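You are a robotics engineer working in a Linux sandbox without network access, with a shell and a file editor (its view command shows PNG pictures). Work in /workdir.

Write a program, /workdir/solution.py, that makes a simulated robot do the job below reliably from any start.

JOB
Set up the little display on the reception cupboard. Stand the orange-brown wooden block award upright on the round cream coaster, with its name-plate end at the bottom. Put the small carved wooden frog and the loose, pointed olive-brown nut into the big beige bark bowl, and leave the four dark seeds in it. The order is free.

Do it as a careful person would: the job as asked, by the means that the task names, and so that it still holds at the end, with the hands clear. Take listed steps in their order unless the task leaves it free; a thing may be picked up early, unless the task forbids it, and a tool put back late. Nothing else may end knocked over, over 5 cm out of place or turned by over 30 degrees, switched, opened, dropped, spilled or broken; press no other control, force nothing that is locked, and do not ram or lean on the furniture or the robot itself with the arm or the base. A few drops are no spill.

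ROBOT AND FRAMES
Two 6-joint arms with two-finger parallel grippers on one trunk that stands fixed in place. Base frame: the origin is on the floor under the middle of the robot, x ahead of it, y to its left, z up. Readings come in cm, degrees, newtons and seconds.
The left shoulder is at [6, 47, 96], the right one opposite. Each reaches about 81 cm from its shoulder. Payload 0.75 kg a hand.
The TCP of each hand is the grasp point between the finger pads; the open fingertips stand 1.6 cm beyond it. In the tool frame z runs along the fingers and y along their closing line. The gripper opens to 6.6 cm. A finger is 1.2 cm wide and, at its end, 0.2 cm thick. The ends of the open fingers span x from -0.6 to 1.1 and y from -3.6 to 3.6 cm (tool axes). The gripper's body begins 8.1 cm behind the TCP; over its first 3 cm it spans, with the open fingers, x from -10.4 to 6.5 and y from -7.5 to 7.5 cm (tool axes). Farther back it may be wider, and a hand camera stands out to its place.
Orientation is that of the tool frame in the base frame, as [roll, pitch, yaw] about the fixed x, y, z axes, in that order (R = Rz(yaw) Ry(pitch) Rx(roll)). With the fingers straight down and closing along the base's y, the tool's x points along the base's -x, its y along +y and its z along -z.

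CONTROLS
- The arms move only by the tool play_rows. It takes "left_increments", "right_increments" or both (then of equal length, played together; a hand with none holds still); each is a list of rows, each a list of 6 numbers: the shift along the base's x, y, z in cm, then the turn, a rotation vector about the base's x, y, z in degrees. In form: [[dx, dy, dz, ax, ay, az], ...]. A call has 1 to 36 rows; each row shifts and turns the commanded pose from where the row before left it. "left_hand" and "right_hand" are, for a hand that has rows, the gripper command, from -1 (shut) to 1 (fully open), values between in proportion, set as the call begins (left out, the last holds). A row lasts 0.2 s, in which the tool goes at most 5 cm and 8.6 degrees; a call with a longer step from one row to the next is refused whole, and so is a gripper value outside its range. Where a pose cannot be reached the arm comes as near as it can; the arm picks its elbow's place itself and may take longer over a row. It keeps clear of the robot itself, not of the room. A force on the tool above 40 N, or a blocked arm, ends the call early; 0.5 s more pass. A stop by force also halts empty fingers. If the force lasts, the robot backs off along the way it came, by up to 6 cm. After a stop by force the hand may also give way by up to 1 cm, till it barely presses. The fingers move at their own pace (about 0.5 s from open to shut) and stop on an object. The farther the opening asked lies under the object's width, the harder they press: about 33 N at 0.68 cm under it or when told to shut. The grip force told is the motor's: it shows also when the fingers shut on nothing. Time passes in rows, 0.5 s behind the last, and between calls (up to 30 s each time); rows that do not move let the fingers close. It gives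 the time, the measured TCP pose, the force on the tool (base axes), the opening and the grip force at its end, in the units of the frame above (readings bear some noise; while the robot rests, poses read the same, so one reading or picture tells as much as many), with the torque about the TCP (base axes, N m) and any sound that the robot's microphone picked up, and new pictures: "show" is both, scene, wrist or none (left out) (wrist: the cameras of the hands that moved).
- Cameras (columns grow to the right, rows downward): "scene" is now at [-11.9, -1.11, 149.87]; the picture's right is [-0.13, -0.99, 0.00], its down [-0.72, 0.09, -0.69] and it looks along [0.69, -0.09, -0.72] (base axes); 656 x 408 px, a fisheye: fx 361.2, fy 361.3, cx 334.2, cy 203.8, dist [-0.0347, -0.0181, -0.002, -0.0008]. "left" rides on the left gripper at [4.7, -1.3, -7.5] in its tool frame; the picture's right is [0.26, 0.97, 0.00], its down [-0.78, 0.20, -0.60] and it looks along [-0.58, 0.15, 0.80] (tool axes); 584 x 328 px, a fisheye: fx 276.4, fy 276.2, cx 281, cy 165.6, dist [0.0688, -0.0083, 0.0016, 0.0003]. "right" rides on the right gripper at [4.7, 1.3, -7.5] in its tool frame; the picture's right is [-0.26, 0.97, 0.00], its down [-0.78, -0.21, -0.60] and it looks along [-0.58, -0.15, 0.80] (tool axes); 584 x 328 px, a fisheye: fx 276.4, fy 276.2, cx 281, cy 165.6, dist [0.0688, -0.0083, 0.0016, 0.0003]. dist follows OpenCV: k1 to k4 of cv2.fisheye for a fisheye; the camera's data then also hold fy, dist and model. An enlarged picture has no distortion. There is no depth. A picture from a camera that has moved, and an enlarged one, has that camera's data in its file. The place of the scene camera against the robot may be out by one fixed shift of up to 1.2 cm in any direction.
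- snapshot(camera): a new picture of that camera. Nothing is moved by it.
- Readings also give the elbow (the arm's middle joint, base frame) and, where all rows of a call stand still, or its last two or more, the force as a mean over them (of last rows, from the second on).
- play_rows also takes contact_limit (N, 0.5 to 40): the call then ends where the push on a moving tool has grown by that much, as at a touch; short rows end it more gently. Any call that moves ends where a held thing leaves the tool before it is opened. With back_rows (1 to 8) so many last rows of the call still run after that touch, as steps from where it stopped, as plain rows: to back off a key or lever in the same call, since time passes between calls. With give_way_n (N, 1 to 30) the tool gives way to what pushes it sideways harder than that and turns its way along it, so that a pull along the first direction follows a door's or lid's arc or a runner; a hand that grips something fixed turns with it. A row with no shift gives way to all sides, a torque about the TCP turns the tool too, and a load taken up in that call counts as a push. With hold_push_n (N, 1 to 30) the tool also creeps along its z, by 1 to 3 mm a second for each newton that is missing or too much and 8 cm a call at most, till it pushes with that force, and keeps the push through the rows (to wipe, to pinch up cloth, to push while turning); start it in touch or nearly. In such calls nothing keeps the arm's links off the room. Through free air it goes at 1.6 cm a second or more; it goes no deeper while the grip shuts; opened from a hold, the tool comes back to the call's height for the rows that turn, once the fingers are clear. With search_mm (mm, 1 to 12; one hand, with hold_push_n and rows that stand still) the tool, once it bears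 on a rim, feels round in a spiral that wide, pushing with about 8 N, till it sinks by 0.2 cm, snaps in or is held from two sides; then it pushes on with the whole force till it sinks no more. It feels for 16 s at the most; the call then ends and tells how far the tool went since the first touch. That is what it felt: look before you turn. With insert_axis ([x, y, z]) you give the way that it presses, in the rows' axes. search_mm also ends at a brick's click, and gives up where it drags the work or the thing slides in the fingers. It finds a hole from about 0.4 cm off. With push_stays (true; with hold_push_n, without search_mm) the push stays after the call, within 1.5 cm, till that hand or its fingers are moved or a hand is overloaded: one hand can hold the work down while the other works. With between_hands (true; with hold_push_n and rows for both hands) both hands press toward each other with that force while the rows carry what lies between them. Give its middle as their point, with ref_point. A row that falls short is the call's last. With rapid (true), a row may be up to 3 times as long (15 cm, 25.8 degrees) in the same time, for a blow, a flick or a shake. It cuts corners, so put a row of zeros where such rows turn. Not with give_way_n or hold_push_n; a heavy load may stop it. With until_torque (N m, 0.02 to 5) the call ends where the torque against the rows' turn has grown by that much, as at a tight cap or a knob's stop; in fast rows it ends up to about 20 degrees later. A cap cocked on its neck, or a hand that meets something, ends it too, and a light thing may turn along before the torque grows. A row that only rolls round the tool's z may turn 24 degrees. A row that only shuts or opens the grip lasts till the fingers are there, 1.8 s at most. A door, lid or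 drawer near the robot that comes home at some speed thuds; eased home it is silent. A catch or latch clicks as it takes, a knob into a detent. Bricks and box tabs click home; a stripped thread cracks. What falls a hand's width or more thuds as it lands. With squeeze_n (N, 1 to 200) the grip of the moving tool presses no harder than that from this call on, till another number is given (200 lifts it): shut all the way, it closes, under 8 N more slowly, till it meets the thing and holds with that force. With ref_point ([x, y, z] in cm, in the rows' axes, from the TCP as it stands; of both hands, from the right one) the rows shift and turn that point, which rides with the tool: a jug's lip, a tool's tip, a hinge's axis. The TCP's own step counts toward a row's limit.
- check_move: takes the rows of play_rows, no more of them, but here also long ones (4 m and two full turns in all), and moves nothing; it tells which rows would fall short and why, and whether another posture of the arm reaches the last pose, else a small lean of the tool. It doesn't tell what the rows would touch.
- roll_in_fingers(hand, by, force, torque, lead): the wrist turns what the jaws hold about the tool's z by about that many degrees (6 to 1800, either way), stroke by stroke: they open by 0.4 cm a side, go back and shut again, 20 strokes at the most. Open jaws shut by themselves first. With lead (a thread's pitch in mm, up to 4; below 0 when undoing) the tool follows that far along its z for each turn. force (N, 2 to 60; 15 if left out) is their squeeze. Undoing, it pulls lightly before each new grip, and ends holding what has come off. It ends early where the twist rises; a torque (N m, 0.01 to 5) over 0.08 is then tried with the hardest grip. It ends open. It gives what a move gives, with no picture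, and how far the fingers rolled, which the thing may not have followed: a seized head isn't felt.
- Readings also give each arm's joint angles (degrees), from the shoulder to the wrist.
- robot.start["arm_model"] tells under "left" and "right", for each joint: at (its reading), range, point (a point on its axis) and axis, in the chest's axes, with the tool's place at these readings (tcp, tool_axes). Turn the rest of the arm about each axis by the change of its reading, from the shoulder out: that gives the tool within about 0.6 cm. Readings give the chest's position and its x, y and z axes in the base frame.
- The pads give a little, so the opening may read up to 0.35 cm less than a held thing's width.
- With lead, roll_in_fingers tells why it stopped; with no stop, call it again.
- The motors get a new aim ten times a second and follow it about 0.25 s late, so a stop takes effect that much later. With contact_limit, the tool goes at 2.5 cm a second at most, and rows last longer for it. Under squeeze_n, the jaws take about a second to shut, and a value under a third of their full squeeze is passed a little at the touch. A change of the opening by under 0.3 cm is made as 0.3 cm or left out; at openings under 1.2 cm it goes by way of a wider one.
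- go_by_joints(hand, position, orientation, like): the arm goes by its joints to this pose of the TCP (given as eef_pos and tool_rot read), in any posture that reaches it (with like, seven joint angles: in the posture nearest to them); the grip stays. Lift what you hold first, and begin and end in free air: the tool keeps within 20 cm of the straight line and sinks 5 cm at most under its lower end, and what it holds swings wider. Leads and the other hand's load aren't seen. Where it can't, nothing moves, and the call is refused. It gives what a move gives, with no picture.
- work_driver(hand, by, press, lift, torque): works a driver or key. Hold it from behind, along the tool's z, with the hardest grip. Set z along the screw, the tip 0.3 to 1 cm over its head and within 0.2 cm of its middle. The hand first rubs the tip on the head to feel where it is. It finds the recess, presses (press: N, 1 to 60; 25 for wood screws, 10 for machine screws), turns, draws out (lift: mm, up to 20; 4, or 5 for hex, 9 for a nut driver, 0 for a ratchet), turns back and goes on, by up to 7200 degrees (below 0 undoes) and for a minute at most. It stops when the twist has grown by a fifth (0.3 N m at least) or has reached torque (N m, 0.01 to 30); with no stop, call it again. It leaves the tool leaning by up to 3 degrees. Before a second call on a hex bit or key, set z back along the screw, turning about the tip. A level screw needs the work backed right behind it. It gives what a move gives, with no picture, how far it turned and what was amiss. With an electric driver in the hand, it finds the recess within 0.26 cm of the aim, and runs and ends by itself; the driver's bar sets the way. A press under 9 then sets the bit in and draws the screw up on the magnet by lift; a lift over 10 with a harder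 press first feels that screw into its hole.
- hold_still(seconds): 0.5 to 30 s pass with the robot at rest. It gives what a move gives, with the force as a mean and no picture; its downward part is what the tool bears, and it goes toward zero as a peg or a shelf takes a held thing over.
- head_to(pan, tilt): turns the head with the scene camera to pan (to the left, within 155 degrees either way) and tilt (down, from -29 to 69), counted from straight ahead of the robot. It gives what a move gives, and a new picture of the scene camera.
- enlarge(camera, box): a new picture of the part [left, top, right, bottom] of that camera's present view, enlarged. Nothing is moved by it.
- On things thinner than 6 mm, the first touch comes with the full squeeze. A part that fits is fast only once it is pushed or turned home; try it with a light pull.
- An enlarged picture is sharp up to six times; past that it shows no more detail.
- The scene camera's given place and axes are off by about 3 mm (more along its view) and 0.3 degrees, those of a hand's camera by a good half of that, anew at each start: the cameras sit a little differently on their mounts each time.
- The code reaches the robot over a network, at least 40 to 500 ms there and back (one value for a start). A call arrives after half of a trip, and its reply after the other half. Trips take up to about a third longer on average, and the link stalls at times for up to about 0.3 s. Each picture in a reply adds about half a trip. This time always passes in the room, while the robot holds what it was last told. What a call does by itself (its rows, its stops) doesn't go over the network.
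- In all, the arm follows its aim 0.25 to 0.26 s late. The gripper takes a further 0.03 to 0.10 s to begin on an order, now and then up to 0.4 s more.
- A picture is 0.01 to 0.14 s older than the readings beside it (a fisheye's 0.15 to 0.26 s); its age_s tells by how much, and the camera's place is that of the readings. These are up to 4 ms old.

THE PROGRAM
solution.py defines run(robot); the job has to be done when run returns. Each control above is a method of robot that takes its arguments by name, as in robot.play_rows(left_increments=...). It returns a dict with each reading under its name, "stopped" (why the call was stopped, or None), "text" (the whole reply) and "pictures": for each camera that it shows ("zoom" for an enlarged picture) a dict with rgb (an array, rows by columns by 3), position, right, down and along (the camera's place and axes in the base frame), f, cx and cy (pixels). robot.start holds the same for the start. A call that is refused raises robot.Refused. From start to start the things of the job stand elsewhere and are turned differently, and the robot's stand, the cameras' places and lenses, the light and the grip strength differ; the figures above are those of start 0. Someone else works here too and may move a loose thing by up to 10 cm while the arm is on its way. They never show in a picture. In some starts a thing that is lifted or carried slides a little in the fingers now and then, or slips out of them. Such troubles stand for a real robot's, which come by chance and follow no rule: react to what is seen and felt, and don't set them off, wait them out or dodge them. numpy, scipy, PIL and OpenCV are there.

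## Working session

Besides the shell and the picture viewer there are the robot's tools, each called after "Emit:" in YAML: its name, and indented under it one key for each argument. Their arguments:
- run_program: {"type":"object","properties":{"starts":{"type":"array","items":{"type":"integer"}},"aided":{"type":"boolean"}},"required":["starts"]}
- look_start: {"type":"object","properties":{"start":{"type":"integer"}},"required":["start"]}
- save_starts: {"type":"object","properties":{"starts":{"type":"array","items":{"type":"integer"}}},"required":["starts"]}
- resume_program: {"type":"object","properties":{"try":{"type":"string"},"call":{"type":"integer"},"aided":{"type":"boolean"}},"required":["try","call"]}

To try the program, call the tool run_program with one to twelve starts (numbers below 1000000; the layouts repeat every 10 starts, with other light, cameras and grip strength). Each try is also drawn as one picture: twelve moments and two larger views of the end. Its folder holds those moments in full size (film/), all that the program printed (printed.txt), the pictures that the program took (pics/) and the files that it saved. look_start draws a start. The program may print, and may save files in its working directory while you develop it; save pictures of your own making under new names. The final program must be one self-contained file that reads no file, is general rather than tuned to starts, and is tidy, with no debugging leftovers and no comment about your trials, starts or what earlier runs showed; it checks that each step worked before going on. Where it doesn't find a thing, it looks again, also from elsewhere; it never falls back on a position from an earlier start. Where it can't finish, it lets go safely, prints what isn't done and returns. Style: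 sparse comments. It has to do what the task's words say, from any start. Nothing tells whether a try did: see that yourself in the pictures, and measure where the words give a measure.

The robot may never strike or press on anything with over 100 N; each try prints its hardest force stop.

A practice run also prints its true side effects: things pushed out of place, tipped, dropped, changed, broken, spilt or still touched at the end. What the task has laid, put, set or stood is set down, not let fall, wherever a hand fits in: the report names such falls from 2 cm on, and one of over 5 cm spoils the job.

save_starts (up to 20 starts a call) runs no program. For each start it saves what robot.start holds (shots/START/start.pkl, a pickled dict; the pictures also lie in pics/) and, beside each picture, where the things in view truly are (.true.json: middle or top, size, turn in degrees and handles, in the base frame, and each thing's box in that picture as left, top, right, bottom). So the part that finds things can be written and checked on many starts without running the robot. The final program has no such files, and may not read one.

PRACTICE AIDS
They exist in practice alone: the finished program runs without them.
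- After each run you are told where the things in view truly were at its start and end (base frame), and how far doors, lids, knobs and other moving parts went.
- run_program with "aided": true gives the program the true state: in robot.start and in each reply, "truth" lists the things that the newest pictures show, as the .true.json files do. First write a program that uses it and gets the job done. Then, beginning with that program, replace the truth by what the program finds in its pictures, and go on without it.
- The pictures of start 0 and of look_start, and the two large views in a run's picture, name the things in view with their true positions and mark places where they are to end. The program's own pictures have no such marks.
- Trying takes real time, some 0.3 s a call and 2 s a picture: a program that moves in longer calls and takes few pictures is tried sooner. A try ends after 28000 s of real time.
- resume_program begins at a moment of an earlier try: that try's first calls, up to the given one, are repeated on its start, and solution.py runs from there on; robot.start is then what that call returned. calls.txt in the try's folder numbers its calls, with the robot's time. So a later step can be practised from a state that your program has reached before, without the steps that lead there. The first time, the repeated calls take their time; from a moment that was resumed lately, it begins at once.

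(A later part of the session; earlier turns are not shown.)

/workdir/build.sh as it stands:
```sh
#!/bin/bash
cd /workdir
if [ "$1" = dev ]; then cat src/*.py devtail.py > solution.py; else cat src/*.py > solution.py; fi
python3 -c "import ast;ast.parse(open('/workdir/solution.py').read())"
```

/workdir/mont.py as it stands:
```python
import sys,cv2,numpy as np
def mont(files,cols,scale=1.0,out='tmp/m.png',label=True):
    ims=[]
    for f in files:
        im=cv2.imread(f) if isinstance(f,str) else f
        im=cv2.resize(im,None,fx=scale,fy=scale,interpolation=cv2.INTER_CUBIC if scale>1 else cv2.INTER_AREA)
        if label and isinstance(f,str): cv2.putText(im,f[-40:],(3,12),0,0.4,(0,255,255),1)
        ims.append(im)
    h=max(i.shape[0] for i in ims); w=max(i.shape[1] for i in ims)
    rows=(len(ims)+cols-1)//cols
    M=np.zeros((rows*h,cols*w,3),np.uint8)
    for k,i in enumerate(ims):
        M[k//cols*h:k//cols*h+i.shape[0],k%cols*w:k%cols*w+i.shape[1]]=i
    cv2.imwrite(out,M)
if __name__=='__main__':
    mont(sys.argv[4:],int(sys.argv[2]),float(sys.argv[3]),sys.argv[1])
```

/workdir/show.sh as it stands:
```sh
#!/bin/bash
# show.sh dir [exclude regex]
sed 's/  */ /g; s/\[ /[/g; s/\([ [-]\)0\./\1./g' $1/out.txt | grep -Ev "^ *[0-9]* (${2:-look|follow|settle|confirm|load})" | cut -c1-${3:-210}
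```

```bash
cd /workdir && cat src/60_job.py
```

```text
# ---------------------------------------------------------------- the job

PARKED = {'left': np.array([28.0, 48, 108]), 'right': np.array([28.0, -52, 108])}
NAMES = ('bowl', 'award', 'coaster', 'frog', 'nut')
GOALS = ('bowl', 'coaster')
LIFT = {'award': 2.0, 'frog': 2.6, 'nut': 2.4}
Plan = collections.namedtuple('Plan', 'cost arm name goal grasp spot')


class Job:
    def __init__(self, robot):
        self.robot = robot
        self.arms = [Arm(robot, side) for side in PARKED]
        self.world = {}
        self.head, self.clutter = None, None
        self.tries, self.moves = collections.Counter(), collections.Counter()
        self.handled, self.unsettled, self.missed = set(), set(), []

    def others(self, *names):
        return [t for name, t in self.world.items() if name not in names]

    # ------------------------------------------------------------ state

    def in_bowl(self, thing):
        return 'bowl' in self.world and norm((thing.pos - self.world['bowl'].pos)[:2]) < 11.5

    def is_done(self, name):
        thing = self.world.get(name)
        if thing is None or name in self.unsettled:
            return False
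        if name != 'award':
            return self.in_bowl(thing)
        coaster = self.world.get('coaster')
        return bool(coaster) and thing.rot[2, 2] > 0.97 and norm((thing.pos - coaster.pos)[:2]) < 1.3

    def undone(self):
        return [name for name in ('award', 'nut', 'frog') if not self.is_done(name)]

    # ------------------------------------------------------------ looking

    def head_views(self):
        if self.head is None:
            self.head = View(self.robot.head_to(pan=0, tilt=52)['pictures']['scene'])
        views = []
        for y in (22, -22):
            u, v = self.head.project(np.array([50, y, TOP + 2]))
            box = [int(u - 100), int(v - 100), int(u + 100), int(v + 100)]
            views.append(View(self.robot.enlarge(camera='scene', box=box)['pictures']['zoom']))
        if 'cupboard' not in self.world:
            cupboard = find_cupboard(views)
            if cupboard.score < 0.5:
                self.head = None
                raise Trouble('the cupboard was not made out')
            self.world['cupboard'] = cupboard
        for view in views:
            take_colours(view, self.world)
        return views

    def track(self, view, name, radius=1.5, yaws=(0,), extra=()):
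        """The thing's best fit near its last pose; None if that place is out of sight."""
        thing, others = self.world[name], [*self.others(name), *extra]
        if rate(view, thing, others)[1] < 0.4:
            return None
        places = thing.pos + grid(*[span(-radius, radius, 0.5)] * 2, [-rest_height(thing.kind, thing.rot)])
        fit = find(view, thing.kind, places, [turn(0, 0, a) @ thing.rot for a in yaws], others, 0.5)
        return fit or Thing(thing.kind, thing.pos, thing.rot)

    def misses_at(self, thing):
        return sum(t.kind == thing.kind and norm(t.pos - thing.pos) < 2 for t in self.missed)

    def find_anywhere(self, views, name):
        """Searches the top and the bowl, but not where the thing has twice been missed."""
        barred = {i: t for i, t in enumerate(self.missed) if t.kind == name and self.misses_at(t) > 1}
        fit = find_on_top(views, name, {**self.world, **barred}, name in self.handled)
        if name in self.handled - {'award'} and 'bowl' in self.world:
            inside = best_of(views, name, bowl_floor(self.world['bowl'], 0.6),
                             rotations(name, [np.eye(3), *FALLEN[name]]), self.others(name))
            if inside and inside.score > max(fit.score if fit else 0, 0.58):
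                return inside
        return fit

    def update(self, name, fit):
        """Enters a thing in the map; a poor sighting of a goal does not displace a clear one close by."""
        known = self.world.get(name)
        if known and name in GOALS:
            shift = fit.pos - known.pos
            if norm(shift) < (0.8 if fit.score > 0.8 * known.score else 2.0):
                return
            if name == 'bowl':
                self.world.update({k: t.at(t.pos + shift) for k, t in self.world.items() if self.in_bowl(t)})
        self.world[name] = fit

    def refresh(self, views, name):
        known = self.world.get(name)
        if known:
            fits = list(filter(None, (self.track(view, name, 2.5 if name in GOALS else 0.5) for view in views)))
            fit = max(fits, key=lambda t: t.score, default=None)
            if fit is None or fit.score > GOOD[name]:
                if fit and norm(fit.pos - known.pos) > 0.6:
                    self.update(name, fit)
                return
        fit = self.find_anywhere(views, name)
        if fit:
            self.update(name, fit)
        elif known and name not in GOALS:
            del self.world[name]

    def survey(self):
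        """Brings the map up to date from the head camera, with the arms out of the way."""
        for arm in self.arms:
            self.park(arm)
        views = self.head_views()
        self.clutter = find_clutter(views, self.world['cupboard'])
        for name in NAMES:
            if not (name in ('frog', 'nut') and self.is_done(name)):
                self.refresh(views, name)
            if name == 'bowl' and name in self.world:
                find_seeds(views, self.world)
        self.scout()

    def scout(self):
        """Looks with the hand cameras for what the head camera does not show."""
        cupboard, award, bowl = (self.world.get(name) for name in ('cupboard', 'award', 'bowl'))
        points = [t.pos + way * unit((t.pos - self.head.pos) * [1, 1, 0]) for t, way in ((award, 9), (bowl, -3)) if t]
        points += list(grid([15], [12, -12, 30, -34], [0]) @ cupboard.rot.T + cupboard.pos)
        for point in points:
            missing = [name for name in NAMES if name not in self.world]
            if not missing:
                return
            point = np.r_[point[:2], TOP + 2]
            arm = self.arms[int(point[1] < -3)]
            try:
                self.travel(arm, *vantage(arm, point, 19, DOWN, self.others()))
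            except Trouble:
                continue
            view = self.look(arm)
            for name in missing:
                self.refresh([view], name)
            self.park(arm)
        self.missed.clear()

    def look(self, arm):
        view = arm.picture()
        if arm.load:
            self.check_load(arm, view)
            view.blind |= widened(silhouette(view, arm.held.skin), 10)
        arm.locate(view, self.others())
        take_colours(view, self.world)
        return view

    def check_load(self, arm, view):
        """Measures how the load sits in the fingers; tells how far it has slid."""
        before = arm.load
        held = arm.sunken_award(view) if before.kind == 'award' else arm.fitted_load(view)
        arm.load = held.seen_from(arm.pos, arm.rot)
        # A load slides out of the fingers, not into them.
        arm.load.pos[2] = max(arm.load.pos[2], before.pos[2] - 0.3, arm.held_depth - 0.2)
        return norm(arm.load.pos - before.pos)

    def confirm(self, view, name, radius, yaws):
        fit = self.track(view, name, radius, yaws)
        if fit and fit.score > (0.15 if self.misses_at(self.world[name]) else 0.3):
            self.world[name] = fit
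        elif not self.is_done(name):
            self.missed.append(self.world.pop(name))
            raise Trouble(f'the {name} is not where it was seen')

    def get_bearings(self, arm):
        """Finds out where the hand truly is, from well above the things on its side."""
        mine = sorted(self.others('cupboard'), key=lambda t: norm(t.pos - arm.shoulder))[:3]
        point = np.r_[np.mean([t.pos[:2] for t in mine], 0), TOP + 2]
        for distance, yaw in ((21, 0), (18, 50), (21, -50)):
            if not arm.located:
                self.travel(arm, *vantage(arm, point, distance, turn(0, 0, yaw) @ DOWN, self.others()))
                self.look(arm)
        if not arm.located:
            raise Trouble(f'the {arm.side} hand camera does not show the things as mapped')

    # ------------------------------------------------------------ moving

    def way(self, arm, pos, rot):
        way = route(arm, (arm.pos, arm.rot), (pos, rot), arm.load, arm.width, self.others())
        if way is None:
            raise Trouble(f'the {arm.side} hand finds no clear way')
        return way

    def travel(self, arm, pos, rot):
        arm.follow(*self.way(arm, pos, rot), FAST)

    def lift(self, arm):
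        for _ in range(3):
            missing = TOP + LIFT[arm.load.kind] - arm.held.skin[:, 2].min()
            if missing > 0.4:
                arm.rise(missing)

    def carry(self, arm, pos, rot):
        """Goes in short stages and looks at the load after each; tells whether it got there without sliding."""
        path, rots = self.way(arm, pos, rot)
        length = norm(np.diff(path, axis=0)).sum()
        stages = int(min(1 + length / (4 if arm.load.kind == 'award' else 7), len(path)))
        for stage in zip(np.array_split(path, stages), np.array_split(rots, stages)):
            arm.follow(*stage, CARRY)
            if self.check_load(arm, arm.picture()) > 0.7:
                return False
        return True

    def park(self, arm):
        if norm(arm.pos - PARKED[arm.side]) < 4:
            return
        if 'cupboard' in self.world:
            self.travel(arm, PARKED[arm.side], DOWN)
        else:
            arm.line(PARKED[arm.side], DOWN, FAST)

    def spots(self, arm, thing, goal):
        """Where the thing may go: on the coaster, in the bowl, or on the top if the goal is an arm to fetch it."""
        things = self.others(thing.kind)
        if goal == 'coaster':
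            return Spots(thing, self.world['coaster'].pos[None] + UP * 0.25, 10, things, 1.5)
        if goal == 'bowl':
            bowl = self.world['bowl']
            places = np.vstack([ring(r, Bowl.floor - Bowl.half[2], 48)[0] for r in span(6, 9, 0.5)]) + bowl.pos
            return Spots(thing, places[norm(places - arm.shoulder) < norm(bowl.pos - arm.shoulder) + 8], 12,
                         things, 2 * Bowl.half[2] - Bowl.floor + 1.8)
        return self.stopovers(arm, thing, goal)

    def stopovers(self, arm, thing, fetcher):
        """Spots on the top that both arms reach, out of the award's way and if possible on the bowl's side of it."""
        things = later = self.others(thing.kind)
        places = top_points(self.world['cupboard'], 2.5, 6, 20)
        barred = np.maximum(norm(places - arm.shoulder), norm(places - fetcher.shoulder)) > 75
        coaster, bowl = self.world.get('coaster'), self.world.get('bowl')
        if coaster:
            barred |= norm(places - coaster.pos) < 10
        if coaster and thing.kind != 'award' and 'award' in self.world:
            lane = np.linspace(coaster.pos, self.world['award'].pos, 12)
            barred |= norm((places[:, None] - lane)[..., :2]).min(1) < 7.5
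            later = self.others(thing.kind, 'award') + [Thing('award', coaster.pos + UP * 6.5, turn(0, 0, yaw))
                                                        for yaw in (0, 90)]
        nearest = np.lexsort([norm(places - thing.pos), barred])[:np.clip((~barred).sum(), 1, 80)]
        spots = Spots(thing, places[nearest], 20, things, 1.5)
        spots.cost += 2.0 * (norm(spots.pos[:, None] - self.clutter).min(1, initial=99) < 5)
        spots.cost += fetch_cost(fetcher, spots, later) + 0.02 * norm(spots.pos - thing.pos)
        if coaster and bowl:
            spots.cost += 1.5 * (norm(spots.pos - bowl.pos) > max(norm(t.pos - bowl.pos) for t in (coaster, thing)))
        return spots

    def plan(self, arm, name, goal):
        thing, things = self.world[name], self.others(name)
        options = grasps(arm, thing, things)
        if not options:
            return None
        spots, best = self.spots(arm, thing, goal), None
        for grasp in options:
            if best and grasp.cost > best.cost:
                break
            load = gripped(thing, grasp.pos, grasp.rot, grasp.width)
            i, cost = setting(arm, load, grasp.rot, grasp.width, spots, things)
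            cost += grasp.cost + 0.25 * (angle_between(grasp.rot, arm.rot) / 90) ** 2
            if i is None or (best and cost > best.cost):
                continue
            pos, rot = spots.hand(i, load)
            if route(arm, (grasp.pos + UP * LIFT[name], grasp.rot), (pos + UP * spots.rise, rot), load, 3, things):
                best = Plan(cost, arm, name, goal, grasp, spots.at(i))
        return best

    def best_plan(self, name):
        goal = 'coaster' if name == 'award' else 'bowl'
        if name not in self.world or goal not in self.world or (name == 'award' and self.world[name].rot[2, 2] < 0.9):
            return None
        near, far = sorted(self.arms, key=lambda arm: norm(arm.shoulder - self.world[goal].pos))
        best, lowest = None, np.inf
        again = self.moves[name]
        for arm, to, extra in ((near, goal, 0), (far, near, 2.5 + again), (near, near, 2.5 + 3 * again),
                               (far, far, 4.5 + 5 * again)):
            plan = self.plan(arm, name, to) if extra < lowest else None
            if plan and plan.cost + extra < lowest:
                best, lowest = plan, plan.cost + extra
        return best

    def next_plan(self):
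        """The award goes first, unless it would then stand in the way of the nut."""
        names = sorted(self.undone(), key=lambda name: self.tries[name] // 4)
        if names[:2] == ['award', 'nut'] and 'nut' in self.world:
            plan, nut, left = self.best_plan('award'), self.world['nut'], self.arms[0]
            if plan:
                now, later = (min((g.cost for g in grasps(left, nut, self.others('nut', 'award') + [award])),
                                  default=LIMIT) for award in (self.world['award'], plan.spot))
                if later < max(now + 0.7, 2.0):
                    return plan
            names = ['nut', 'award', *names[2:]]
        return next(filter(None, map(self.best_plan, names)), None)

    def engage(self, arm, name):
        """From here on the thing may be moved, so that it has to be found anew unless it is set down."""
        arm.engaged = True
        del self.world[name]
        self.handled.add(name)
        self.unsettled.add(name)

    def pick(self, plan):
        arm, name = plan.arm, plan.name
        arm.grip(OPEN)
        self.get_bearings(arm)
        self.travel(arm, *vantage(arm, plan.grasp.pos, 13, plan.grasp.rot, self.others()))
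        self.confirm(self.look(arm), name, 2.0, span(-20, 20, 10) if name == 'award' else span(0, 345, 15))
        plan = self.plan(arm, name, plan.goal)
        if plan is None:
            raise Trouble(f'the {name} cannot be taken where it is')
        seen, standoff = self.world[name], (7 if name == 'award' else 6)
        self.travel(arm, plan.grasp.pos + plan.grasp.rot @ [1.0, 0, -standoff], plan.grasp.rot)
        self.confirm(self.look(arm), name, 1.5, span(-20, 20, 10))
        thing = self.world[name]
        if norm(thing.pos - seen.pos) > 1.5 or angle_between(thing.rot, seen.rot) > 25:
            raise Trouble(f'the {name} has moved')
        change = thing.rot @ seen.rot.T
        pos, rot = thing.pos + change @ (plan.grasp.pos - seen.pos), change @ plan.grasp.rot
        if plan.grasp.opening < OPEN:
            arm.grip(plan.grasp.opening)
        self.engage(arm, name)
        clear = 2.2 - ((thing.skin - pos) @ rot[:, 2]).min()
        arm.reach(pos - min(clear, standoff - 1.2) * rot[:, 2], rot, 0.25)
        arm.reach(pos - 0.8 * rot[:, 2], rot, 0.2)
        arm.reach(pos, rot, 0.25, 1)
        arm.goal = plan.goal
        self.take(arm, thing, plan.grasp.width, plan.grasp.opening - 0.8)

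    def take(self, arm, thing, width, widest):
        """Shuts the fingers on the thing, gently at first so that it does not shoot away, and lifts it."""
        arm.grip(0, squeeze_n=5)
        arm.grip(0, squeeze_n=200)
        if arm.width < 0.5:
            self.missed.append(thing)
        if not width - 1.0 < arm.width < widest:
            raise Trouble(f'the fingers closed to {arm.width:.1f} cm, not on the {thing.kind}')
        arm.load = gripped(thing, arm.pos, arm.rot, arm.width)
        arm.held_width, arm.held_depth = min(arm.width, width), arm.load.pos[2]
        if thing.kind == 'award':
            arm.held_cover = arm.cover(arm.picture())
        self.lift(arm)
        self.check_load(arm, arm.picture())

    def reseat(self, arm):
        """Stands the award where it is and takes it deeper; the fingers stay close, so that it cannot topple."""
        arm.lower(4.0)
        held, arm.load = arm.held, None
        height = held.shape.half[2]
        award = held.at(np.r_[(held.pos - height * held.rot[:, 2])[:2], TOP + height], level(held))
        _, point, _, width = pinches(award)[0]
        arm.grip(width + 1.2)
        arm.reach(arm.pos + (point[2] - arm.pos[2]) * arm.upward, arm.rot, 0.3, 2)
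        self.take(arm, award, width, width + 0.7)

    def push_free(self):
        """Pushes the frog or the nut away from what leaves the fingers no room."""
        hemmed = [t for t in self.others() if t.kind in ('frog', 'nut') and not self.in_bowl(t)]
        if not hemmed or 'bowl' not in self.world:
            raise Trouble('nothing that is left can be found and reached')
        thing = hemmed[self.moves['push'] % len(hemmed)]
        self.moves['push'] += 1
        arm, name = min(self.arms, key=lambda arm: norm(arm.shoulder - thing.pos)), thing.kind
        rot = shove(arm, thing, self.others(name))[2]
        self.get_bearings(arm)
        self.travel(arm, *vantage(arm, thing.pos, 13, rot, self.others()))
        self.confirm(self.look(arm), name, 2.0, span(-20, 20, 10))
        start, end, rot = shove(arm, self.world[name], self.others(name))
        arm.grip(0)
        self.travel(arm, start - 5 * rot[:, 2], rot)
        self.engage(arm, name)
        arm.reach(start, rot, 0.3)
        arm.line(end, rot, SLOW)
        arm.line(end + 0.15 * (start - end), rot, SLOW)
        self.let_go(arm)
        arm.grip(OPEN)

    def check_goal(self, arm, goal):
        """Looks whether the goal has been moved, and how the load and the hand stand to it."""
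        if goal in GOALS:
            fit = find_on_top(self.head_views(), goal, {**self.world, 'load': arm.held})
            if fit:
                self.update(goal, fit)
        view = self.look(arm)
        for name in [name for name, t in self.world.items() if t.kind == 'seed']:
            fit = self.track(view, name, 0.5)
            if fit and fit.score > GOOD['seed']:
                self.world[name] = fit

    def put(self, arm, goal):
        """Carries the load to the goal and sets it down there."""
        name, arrived = arm.load.kind, False
        for _ in range(12):
            if arm.has_slid and name == 'award':
                self.reseat(arm)
                arrived = False
                continue
            if arm.has_slid and not arrived and not self.in_bowl(arm.held):
                goal = arm
            self.lift(arm)
            spots = self.spots(arm, arm.held, goal)
            if arrived:
                spots.cost += 0.3 * norm((spots.pos - arm.held.pos)[:, :2])
            i, _ = setting(arm, arm.load, arm.rot, arm.width, spots, self.others())
            if i is None:
                raise Trouble(f'there is no room for the {name}')
            pos, rot = spots.hand(i, arm.load)
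            above = pos + UP * spots.rise
            if arrived and norm((above - arm.pos)[:2]) < 2 and angle_between(rot, arm.rot) < 15:
                break
            arrived = self.carry(arm, above, rot)
            if arrived:
                self.check_goal(arm, goal)
        else:
            raise Trouble(f'the {name} does not come to its place')
        arm.reach(above, rot, 0.3)
        arm.reach(pos + UP * 0.8, rot, 0.2, 2)
        arm.lower(3.0)
        self.world[name] = spots.at(i)
        self.unsettled.discard(name)
        self.let_go(arm)
        self.travel(arm, *vantage(arm, spots.pos[i] + UP * (4 if name == 'award' else 0), 12, arm.rot, self.others()))
        arm.grip(OPEN)
        self.confirm(self.look(arm), name, 2.0, span(-30, 30, 10))

    def let_go(self, arm):
        arm.load = None
        arm.grip(min(arm.width + 1.2, OPEN))
        arm.rise(7.5)
        arm.engaged = False

    def free(self, arm):
        """After trouble: sets down what the hand still holds, as well as it can, and takes the hand off."""
        for goal in (arm.goal, arm):
            try:
                if arm.load:
                    self.put(arm, goal)
            except Trouble as trouble:
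                print(trouble)
        if arm.load:
            arm.lower(15)
        if arm.engaged:
            self.let_go(arm)

    def step(self):
        """Moves one thing; tells whether there was anything left to do."""
        for arm in self.arms:
            self.free(arm)
        self.survey()
        if not self.undone():
            return False
        plan = self.next_plan()
        if plan is None:
            self.push_free()
        else:
            self.tries[plan.name] += 1
            self.pick(plan)
            self.put(plan.arm, plan.goal)
            self.moves[plan.name] += 1
        return True

    def run(self):
        troubles = collections.Counter()
        for _ in range(24):
            try:
                if not self.step():
                    return
            except (Trouble, self.robot.Refused) as trouble:
                print(trouble)
                troubles[str(trouble)] += 1
                if troubles[str(trouble)] > 6:
                    break
        for arm in self.arms:
            try:
                self.free(arm)
                self.park(arm)
            except (Trouble, self.robot.Refused) as trouble:
                print(trouble)
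        if self.undone():
            print('not done:', ', '.join(self.undone()))


def run(robot):
    Job(robot).run()
```

```bash
cd /workdir && for s in 101 103 105 106 107 108 109 117; do echo "== $s"; cat runs/033_start$s/printed.txt | cut -c1-220 | head -12; tail -1 runs/033_start$s/calls.txt | cut -c1-100; done
```

```text
== 101
174 343.2 s enlarge
== 103
212 389.9 s enlarge
== 105
167 325.3 s enlarge
== 106
208 411.6 s enlarge
== 107
174 336.5 s enlarge
== 108
176 290.3 s enlarge
== 109
168 339.3 s enlarge
== 117
203 381.3 s enlarge
```

```bash
cd /workdir && ./show.sh runs/033_start103 'look|follow|settle|confirm|load|shut|lower|SURVEY' 150 | head -60
```

```text
 5 PLAN left award coaster c1.6 g1.6 lean-16 tilt-6 o6.6 [45.4 26.5 76.7]
 23 STOP 42.2 stopped in row 3 (left hand): the force on the tool passed its limit at 40 N (the readings
 23 the left arm was stopped: stopped in row 3 (left hand): the force on the tool passed its limit at 40 N (the readings are from after the stop); the
 56 PLAN left nut right c0.7 g0.2 lean-16 tilt0 o5.4 [40.3 .1 71.2]
 97 PLAN right nut bowl c0.6 g0.2 lean-16 tilt0 o5.4 [52.2 -10.5 72.4]
140 PLAN right frog bowl c1.6 g0.2 lean0 tilt0 o5.1 [53.1 -24. 73.7]
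155 SLID frog d [. -.1 2.3] [.4 -1.2 -.5] w 2.28 at [47. -35.3 72.8] sc0.45
173 PLAN right frog bowl c1.4 g0.0 lean0 tilt0 o5.1 [53.1 -24. 73.7]
212 END clock 389 cpu 82
```

```bash
cd /workdir && ./build.sh && awk 'length>120' solution.py; wc solution.py; grep -n "open(\|import \|truth\|pickle" solution.py; python3 -m pyflakes solution.py 2>&1 | head
```

```text
 1571  9078 73222 solution.py
6:import collections
7:import itertools
9:import cv2
10:import numpy as np
11:from scipy.spatial.transform import Rotation
python3.13: No module named pyflakes
```

Emit:
run_program:
  starts: [120,121,122,123,124,125]

```text
start 120: the program ran to its end; ended at 376 s after 216 calls; force stops 0; side effects: none; picture: runs/034_start120/film.png
truly, at the start (base frame, cm): gum block award middle [49.7, 2.5, 76.2], turned -140.0 degrees; coaster middle [49.2, 26.3, 70.2], turned -100.0 degrees; wooden frog middle [43.9, -26.0, 72.5], turned 128.0 degrees; paperbark bowl middle [57.2, -13.8, 73.9], turned -135.0 degrees; bunya nut middle [57.2, 19.0, 71.2], turned -95.0 degrees; black bean seed middle [54.0, -10.6, 72.5], turned 75.0 degrees; black bean seed middle [54.0, -17.0, 72.5], turned -135.0 degrees
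truly, at the end (base frame, cm): gum block award middle [49.1, 26.8, 76.7], turned -142.0 degrees; coaster middle [49.3, 26.3, 70.2], turned -100.0 degrees; wooden frog middle [57.3, -20.3, 73.7], turned 141.0 degrees; paperbark bowl middle [57.2, -13.8, 73.9], turned -135.0 degrees; bunya nut middle [57.0, -6.3, 72.4], turned -54.0 degrees
truly, parts that move: map cupboard door turns from 0 (shut) to 100 (open) degrees: 0 at the start, 0 to 0 on the way, 0 at the end; leaflet cupboard door turns from 0 (shut) to 100 (open) degrees: 0 at the start, 0 to 0 on the way, 0 at the end; screen standby key slides from 0 (shut) to 3 (open) mm: -0 at the start, -0 to -0 on the way, -0 at the end; screen next key slides from 0 (shut) to 3 (open) mm: -0 at the start, -0 to -0 on the way, -0 at the end

start 121: the program ran to its end; ended at 333 s after 173 calls; force stops 0; side effects: none; picture: runs/034_start121/film.png
truly, at the start (base frame, cm): gum block award middle [42.1, -0.8, 76.2], turned -147.0 degrees; coaster middle [38.5, 20.4, 70.2], turned -169.0 degrees; wooden frog middle [44.4, -34.9, 72.5], turned -135.0 degrees; paperbark bowl middle [53.6, -17.3, 73.9], turned -135.0 degrees; bunya nut middle [44.0, 29.6, 71.2], turned 107.0 degrees; black bean seed middle [50.5, -14.1, 72.5], turned 75.0 degrees; black bean seed middle [50.5, -20.5, 72.5], turned -135.0 degrees; black bean seed middle [56.8, -14.2, 72.5], turned 5.0 degrees; black bean seed middle [56.8, -20.5, 72.5], turned -65.0 degrees
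truly, at the end (base frame, cm): gum block award middle [38.5, 20.5, 76.7], turned -147.0 degrees; coaster middle [38.6, 20.4, 70.2], turned -169.0 degrees; wooden frog middle [47.0, -17.3, 73.7], turned 177.0 degrees; paperbark bowl middle [53.5, -17.4, 73.9], turned -136.0 degrees; bunya nut middle [52.4, -25.1, 72.4], turned 3.0 degrees
truly, parts that move: map cupboard door turns from 0 (shut) to 100 (open) degrees: 0 at the start, 0 to 0 on the way, 0 at the end; leaflet cupboard door turns from 0 (shut) to 100 (open) degrees: 0 at the start, 0 to 0 on the way, 0 at the end; screen standby key slides from 0 (shut) to 3 (open) mm: -0 at the start, -0 to -0 on the way, -0 at the end; screen next key slides from 0 (shut) to 3 (open) mm: -0 at the start, -0 to -0 on the way, -0 at the end

start 122: the program ran to its end; ended at 391 s after 202 calls; force stops 0; side effects: none; picture: runs/034_start122/film.png
truly, at the start (base frame, cm): gum block award middle [42.9, 4.0, 76.2], turned 2.0 degrees; coaster middle [44.1, 26.7, 70.2], turned -21.0 degrees; wooden frog middle [44.4, -34.9, 72.5], turned -135.0 degrees; paperbark bowl middle [53.6, -17.3, 73.9], turned -135.0 degrees; bunya nut middle [55.7, 22.4, 71.2], turned 50.0 degrees; black bean seed middle [50.5, -14.1, 72.5], turned 75.0 degrees; black bean seed middle [50.4, -20.5, 72.5], turned -135.0 degrees; black bean seed middle [56.8, -14.2, 72.5], turned 5.0 degrees; black bean seed middle [56.8, -20.5, 72.5], turned -65.0 degrees
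truly, at the end (base frame, cm): gum block award middle [44.1, 26.7, 76.7], turned 2.0 degrees; coaster middle [44.2, 26.7, 70.2], turned -21.0 degrees; wooden frog middle [53.4, -23.7, 73.7], turned -87.0 degrees; paperbark bowl middle [53.5, -17.3, 73.9], turned -135.0 degrees; bunya nut middle [52.4, -9.9, 72.4], turned 171.0 degrees
truly, parts that move: map cupboard door turns from 0 (shut) to 100 (open) degrees: 0 at the start, 0 to 0 on the way, 0 at the end; leaflet cupboard door turns from 0 (shut) to 100 (open) degrees: 0 at the start, 0 to 0 on the way, 0 at the end; screen standby key slides from 0 (shut) to 3 (open) mm: -0 at the start, -0 to -0 on the way, -0 at the end; screen next key slides from 0 (shut) to 3 (open) mm: -0 at the start, -0 to -0 on the way, -0 at the end

start 123: the program ran to its end; ended at 401 s after 201 calls; force stops 0; side effects: none; picture: runs/034_start123/film.png
truly, at the start (base frame, cm): gum block award middle [42.5, -2.2, 76.2], turned 29.0 degrees; coaster middle [45.9, 26.7, 70.2], turned -127.0 degrees; wooden frog middle [41.7, -31.3, 72.5], turned -94.0 degrees; paperbark bowl middle [53.6, -17.3, 73.9], turned -135.0 degrees; bunya nut middle [48.9, 11.3, 71.2], turned -77.0 degrees; black bean seed middle [50.4, -20.5, 72.5], turned -135.0 degrees; black bean seed middle [50.5, -14.1, 72.5], turned 75.0 degrees; black bean seed middle [56.8, -20.5, 72.5], turned -65.0 degrees; black bean seed middle [56.8, -14.2, 72.5], turned 5.0 degrees; screen standby key middle [66.6, -44.4, 81.8], slid to -0.0 (shut 0.0, open 0.3)
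truly, at the end (base frame, cm): gum block award middle [44.8, 26.1, 76.7], turned 29.0 degrees; coaster middle [45.9, 26.6, 70.2], turned -127.0 degrees; wooden frog middle [53.4, -23.8, 73.7], turned -84.0 degrees; paperbark bowl middle [53.6, -17.3, 73.9], turned -135.0 degrees; bunya nut middle [46.8, -16.3, 72.4], turned -90.0 degrees
truly, parts that move: screen standby key slides from 0 (shut) to 3 (open) mm: -0 at the start, -0 to -0 on the way, -0 at the end; map cupboard door turns from 0 (shut) to 100 (open) degrees: 0 at the start, 0 to 0 on the way, 0 at the end; leaflet cupboard door turns from 0 (shut) to 100 (open) degrees: 0 at the start, 0 to 0 on the way, 0 at the end; screen next key slides from 0 (shut) to 3 (open) mm: -0 at the start, -0 to -0 on the way, -0 at the end

start 124: the program ran to its end; ended at 343 s after 174 calls; force stops 0; side effects: none; picture: runs/034_start124/film.png
truly, at the start (base frame, cm): gum block award middle [43.1, -0.8, 76.2], turned 93.0 degrees; coaster middle [43.2, 23.1, 70.2], turned -65.0 degrees; wooden frog middle [44.4, -34.9, 72.5], turned -135.0 degrees; paperbark bowl middle [53.6, -17.3, 73.9], turned -135.0 degrees; bunya nut middle [49.9, 14.2, 71.2], turned -57.0 degrees; black bean seed middle [50.5, -14.1, 72.5], turned 75.0 degrees; black bean seed middle [50.5, -20.5, 72.5], turned -135.0 degrees; black bean seed middle [56.8, -14.2, 72.5], turned 5.0 degrees; black bean seed middle [56.8, -20.5, 72.5], turned -65.0 degrees; business card middle [60.2, 40.0, 70.1], turned -85.0 degrees
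truly, at the end (base frame, cm): gum block award middle [43.3, 23.1, 76.7], turned 93.0 degrees; coaster middle [43.2, 23.1, 70.2], turned -65.0 degrees; wooden frog middle [54.2, -23.6, 73.7], turned -86.0 degrees; paperbark bowl middle [53.6, -17.3, 73.9], turned -135.0 degrees; bunya nut middle [46.5, -16.4, 72.4], turned -86.0 degrees
truly, parts that move: map cupboard door turns from 0 (shut) to 100 (open) degrees: 0 at the start, 0 to 0 on the way, 0 at the end; leaflet cupboard door turns from 0 (shut) to 100 (open) degrees: 0 at the start, 0 to 0 on the way, 0 at the end; screen standby key slides from 0 (shut) to 3 (open) mm: -0 at the start, -0 to -0 on the way, -0 at the end; screen next key slides from 0 (shut) to 3 (open) mm: -0 at the start, -0 to -0 on the way, -0 at the end

start 125: the program ran to its end; ended at 285 s after 168 calls; force stops 0; side effects: none; picture: runs/034_start125/film.png
truly, at the start (base frame, cm): gum block award middle [46.3, 3.2, 76.2], turned 117.0 degrees; coaster middle [47.5, 23.5, 70.2], turned -159.0 degrees; wooden frog middle [44.0, -30.1, 72.5], turned -44.0 degrees; paperbark bowl middle [57.2, -20.9, 73.9], turned -135.0 degrees; bunya nut middle [53.6, 6.8, 71.2], turned -100.0 degrees; black bean seed middle [54.0, -17.7, 72.5], turned 75.0 degrees; black bean seed middle [54.0, -24.0, 72.5], turned -135.0 degrees
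truly, at the end (base frame, cm): gum block award middle [47.2, 23.4, 76.7], turned 118.0 degrees; coaster middle [47.5, 23.5, 70.2], turned -159.0 degrees; wooden frog middle [58.4, -27.5, 73.7], turned -28.0 degrees; paperbark bowl middle [57.2, -20.9, 73.9], turned -135.0 degrees; bunya nut middle [58.0, -13.6, 72.4], turned 179.0 degrees
truly, parts that move: map cupboard door turns from 0 (shut) to 100 (open) degrees: 0 at the start, 0 to 0 on the way, 0 at the end; leaflet cupboard door turns from 0 (shut) to 100 (open) degrees: 0 at the start, 0 to 0 on the way, 0 at the end; screen standby key slides from 0 (shut) to 3 (open) mm: -0 at the start, -0 to -0 on the way, -0 at the end; screen next key slides from 0 (shut) to 3 (open) mm: -0 at the start, -0 to -0 on the way, -0 at the end
```

View /workdir/runs/034_start123/film.png

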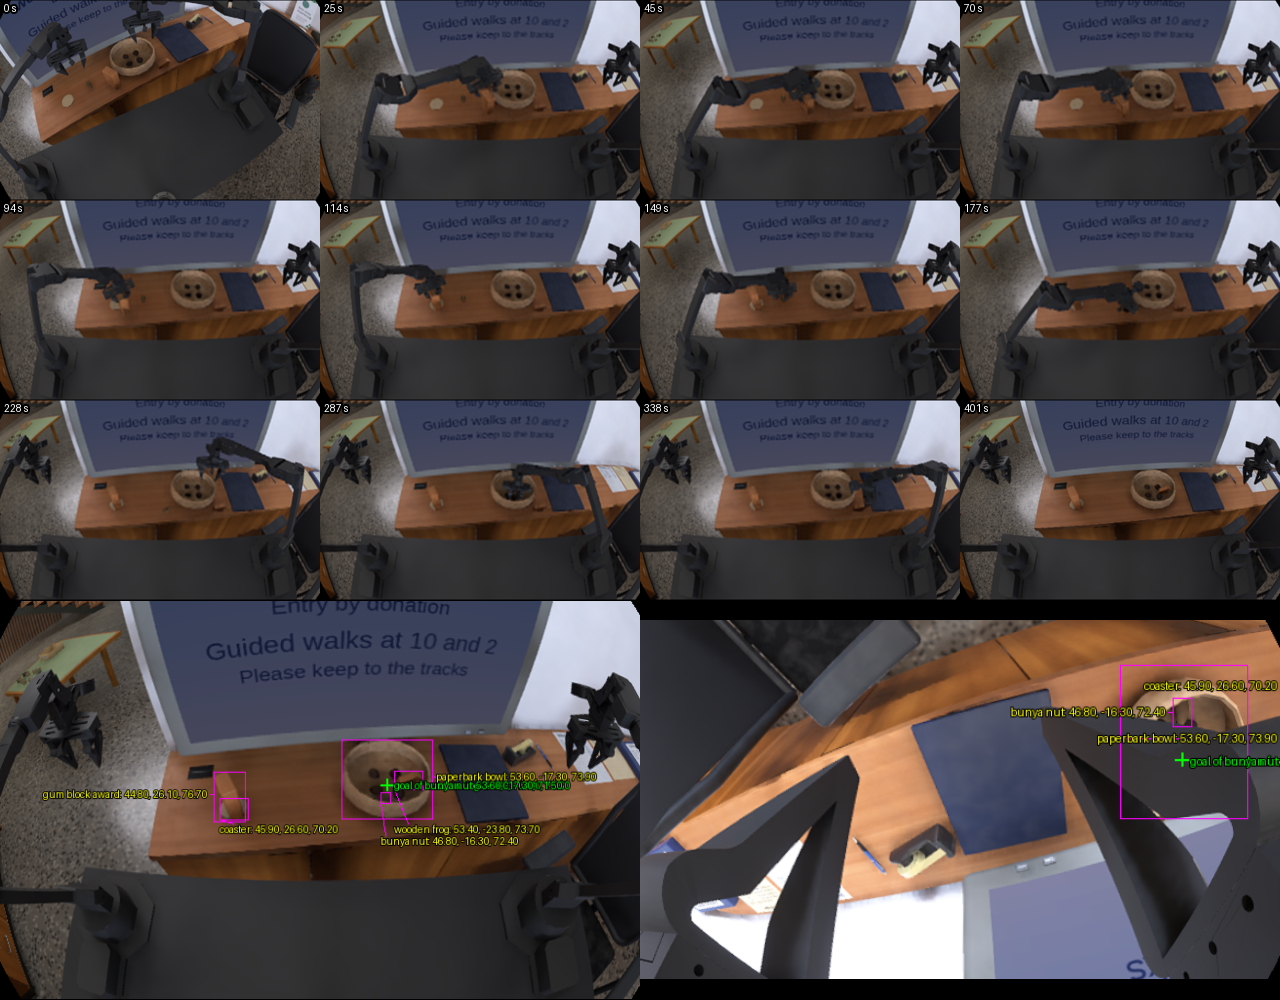

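```bash
cd /workdir && for s in 120 121 122 123 124 125; do echo "== $s"; cat runs/034_start$s/printed.txt | cut -c1-220 | head -12; done; head -70 runs/034_start123/calls.txt | cut -c1-140; ls runs/034_start123/pics | head -60
```

```text
== 120
== 121
== 122
== 123
== 124
== 125
1 3.8 s play_rows
2 7.6 s play_rows
3 9.3 s head_to
4 10.0 s enlarge
5 10.8 s enlarge
6 16.4 s play_rows
7 20.6 s play_rows
8 21.1 s snapshot
9 24.8 s play_rows
10 25.3 s snapshot
11 28.3 s play_rows
12 28.7 s snapshot
13 31.5 s play_rows
14 33.0 s play_rows
15 35.9 s play_rows
16 37.5 s play_rows
17 40.0 s play_rows
18 41.4 s play_rows
19 41.9 s snapshot
20 44.7 s play_rows
21 45.1 s snapshot
22 47.5 s play_rows
23 48.7 s play_rows
24 50.3 s play_rows
25 52.4 s play_rows
26 54.9 s play_rows
27 56.2 s play_rows
28 56.6 s snapshot
29 58.9 s play_rows
30 60.7 s play_rows
31 61.2 s snapshot
32 64.3 s play_rows
33 64.8 s snapshot
34 67.1 s play_rows
35 68.3 s play_rows
36 69.8 s play_rows
37 72.2 s play_rows
38 74.3 s play_rows
39 75.7 s play_rows
40 76.1 s snapshot
41 78.4 s play_rows
42 80.0 s play_rows
43 80.5 s snapshot
44 83.0 s play_rows
45 83.5 s snapshot
46 85.8 s play_rows
47 86.2 s snapshot
48 88.5 s play_rows
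49 89.0 s snapshot
50 91.5 s play_rows
51 92.0 s snapshot
52 94.2 s play_rows
53 94.7 s snapshot
54 97.0 s play_rows
55 97.5 s snapshot
56 99.9 s play_rows
57 100.3 s snapshot
58 101.0 s enlarge
59 101.7 s enlarge
60 103.0 s snapshot
61 104.7 s play_rows
62 106.4 s play_rows
63 108.2 s play_rows
64 109.7 s play_rows
65 111.8 s play_rows
66 114.0 s play_rows
67 116.2 s play_rows
68 117.3 s play_rows
69 118.9 s play_rows
70 122.3 s play_rows
000_left.json
000_left.png
000_right.json
000_right.png
000_scene.json
000_scene.png
004_scene.json
004_scene.png
005_zoom.json
005_zoom.png
006_zoom.json
006_zoom.png
010_left.json
010_left.png
013_left.json
013_left.png
015_left.json
015_left.png
024_left.json
024_left.png
027_left.json
027_left.png
036_left.json
036_left.png
039_left.json
039_left.png
042_left.json
042_left.png
051_left.json
051_left.png
054_left.json
054_left.png
057_left.json
057_left.png
059_left.json
059_left.png
062_left.json
062_left.png
064_left.json
064_left.png
067_left.json
067_left.png
069_left.json
069_left.png
072_left.json
072_left.png
073_zoom.json
073_zoom.png
074_zoom.json
074_zoom.png
075_left.json
075_left.png
091_left.json
091_left.png
094_zoom.json
094_zoom.png
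095_zoom.json
095_zoom.png
099_left.json
099_left.png
```

```bash
cd /workdir && P=runs/034_start123/pics && ls $P | grep zoom.png | tail -3 && python3 mont.py tmp/m123.png 3 0.9 $P/024_left.png $P/027_left.png $P/036_left.png $P/039_left.png $P/042_left.png $P/051_left.png $P/054_left.png $P/075_left.png $P/091_left.png && python3 mont.py tmp/z123.png 2 1 $P/094_zoom.png $P/005_zoom.png
```

```text
222_zoom.png
238_zoom.png
239_zoom.png
```

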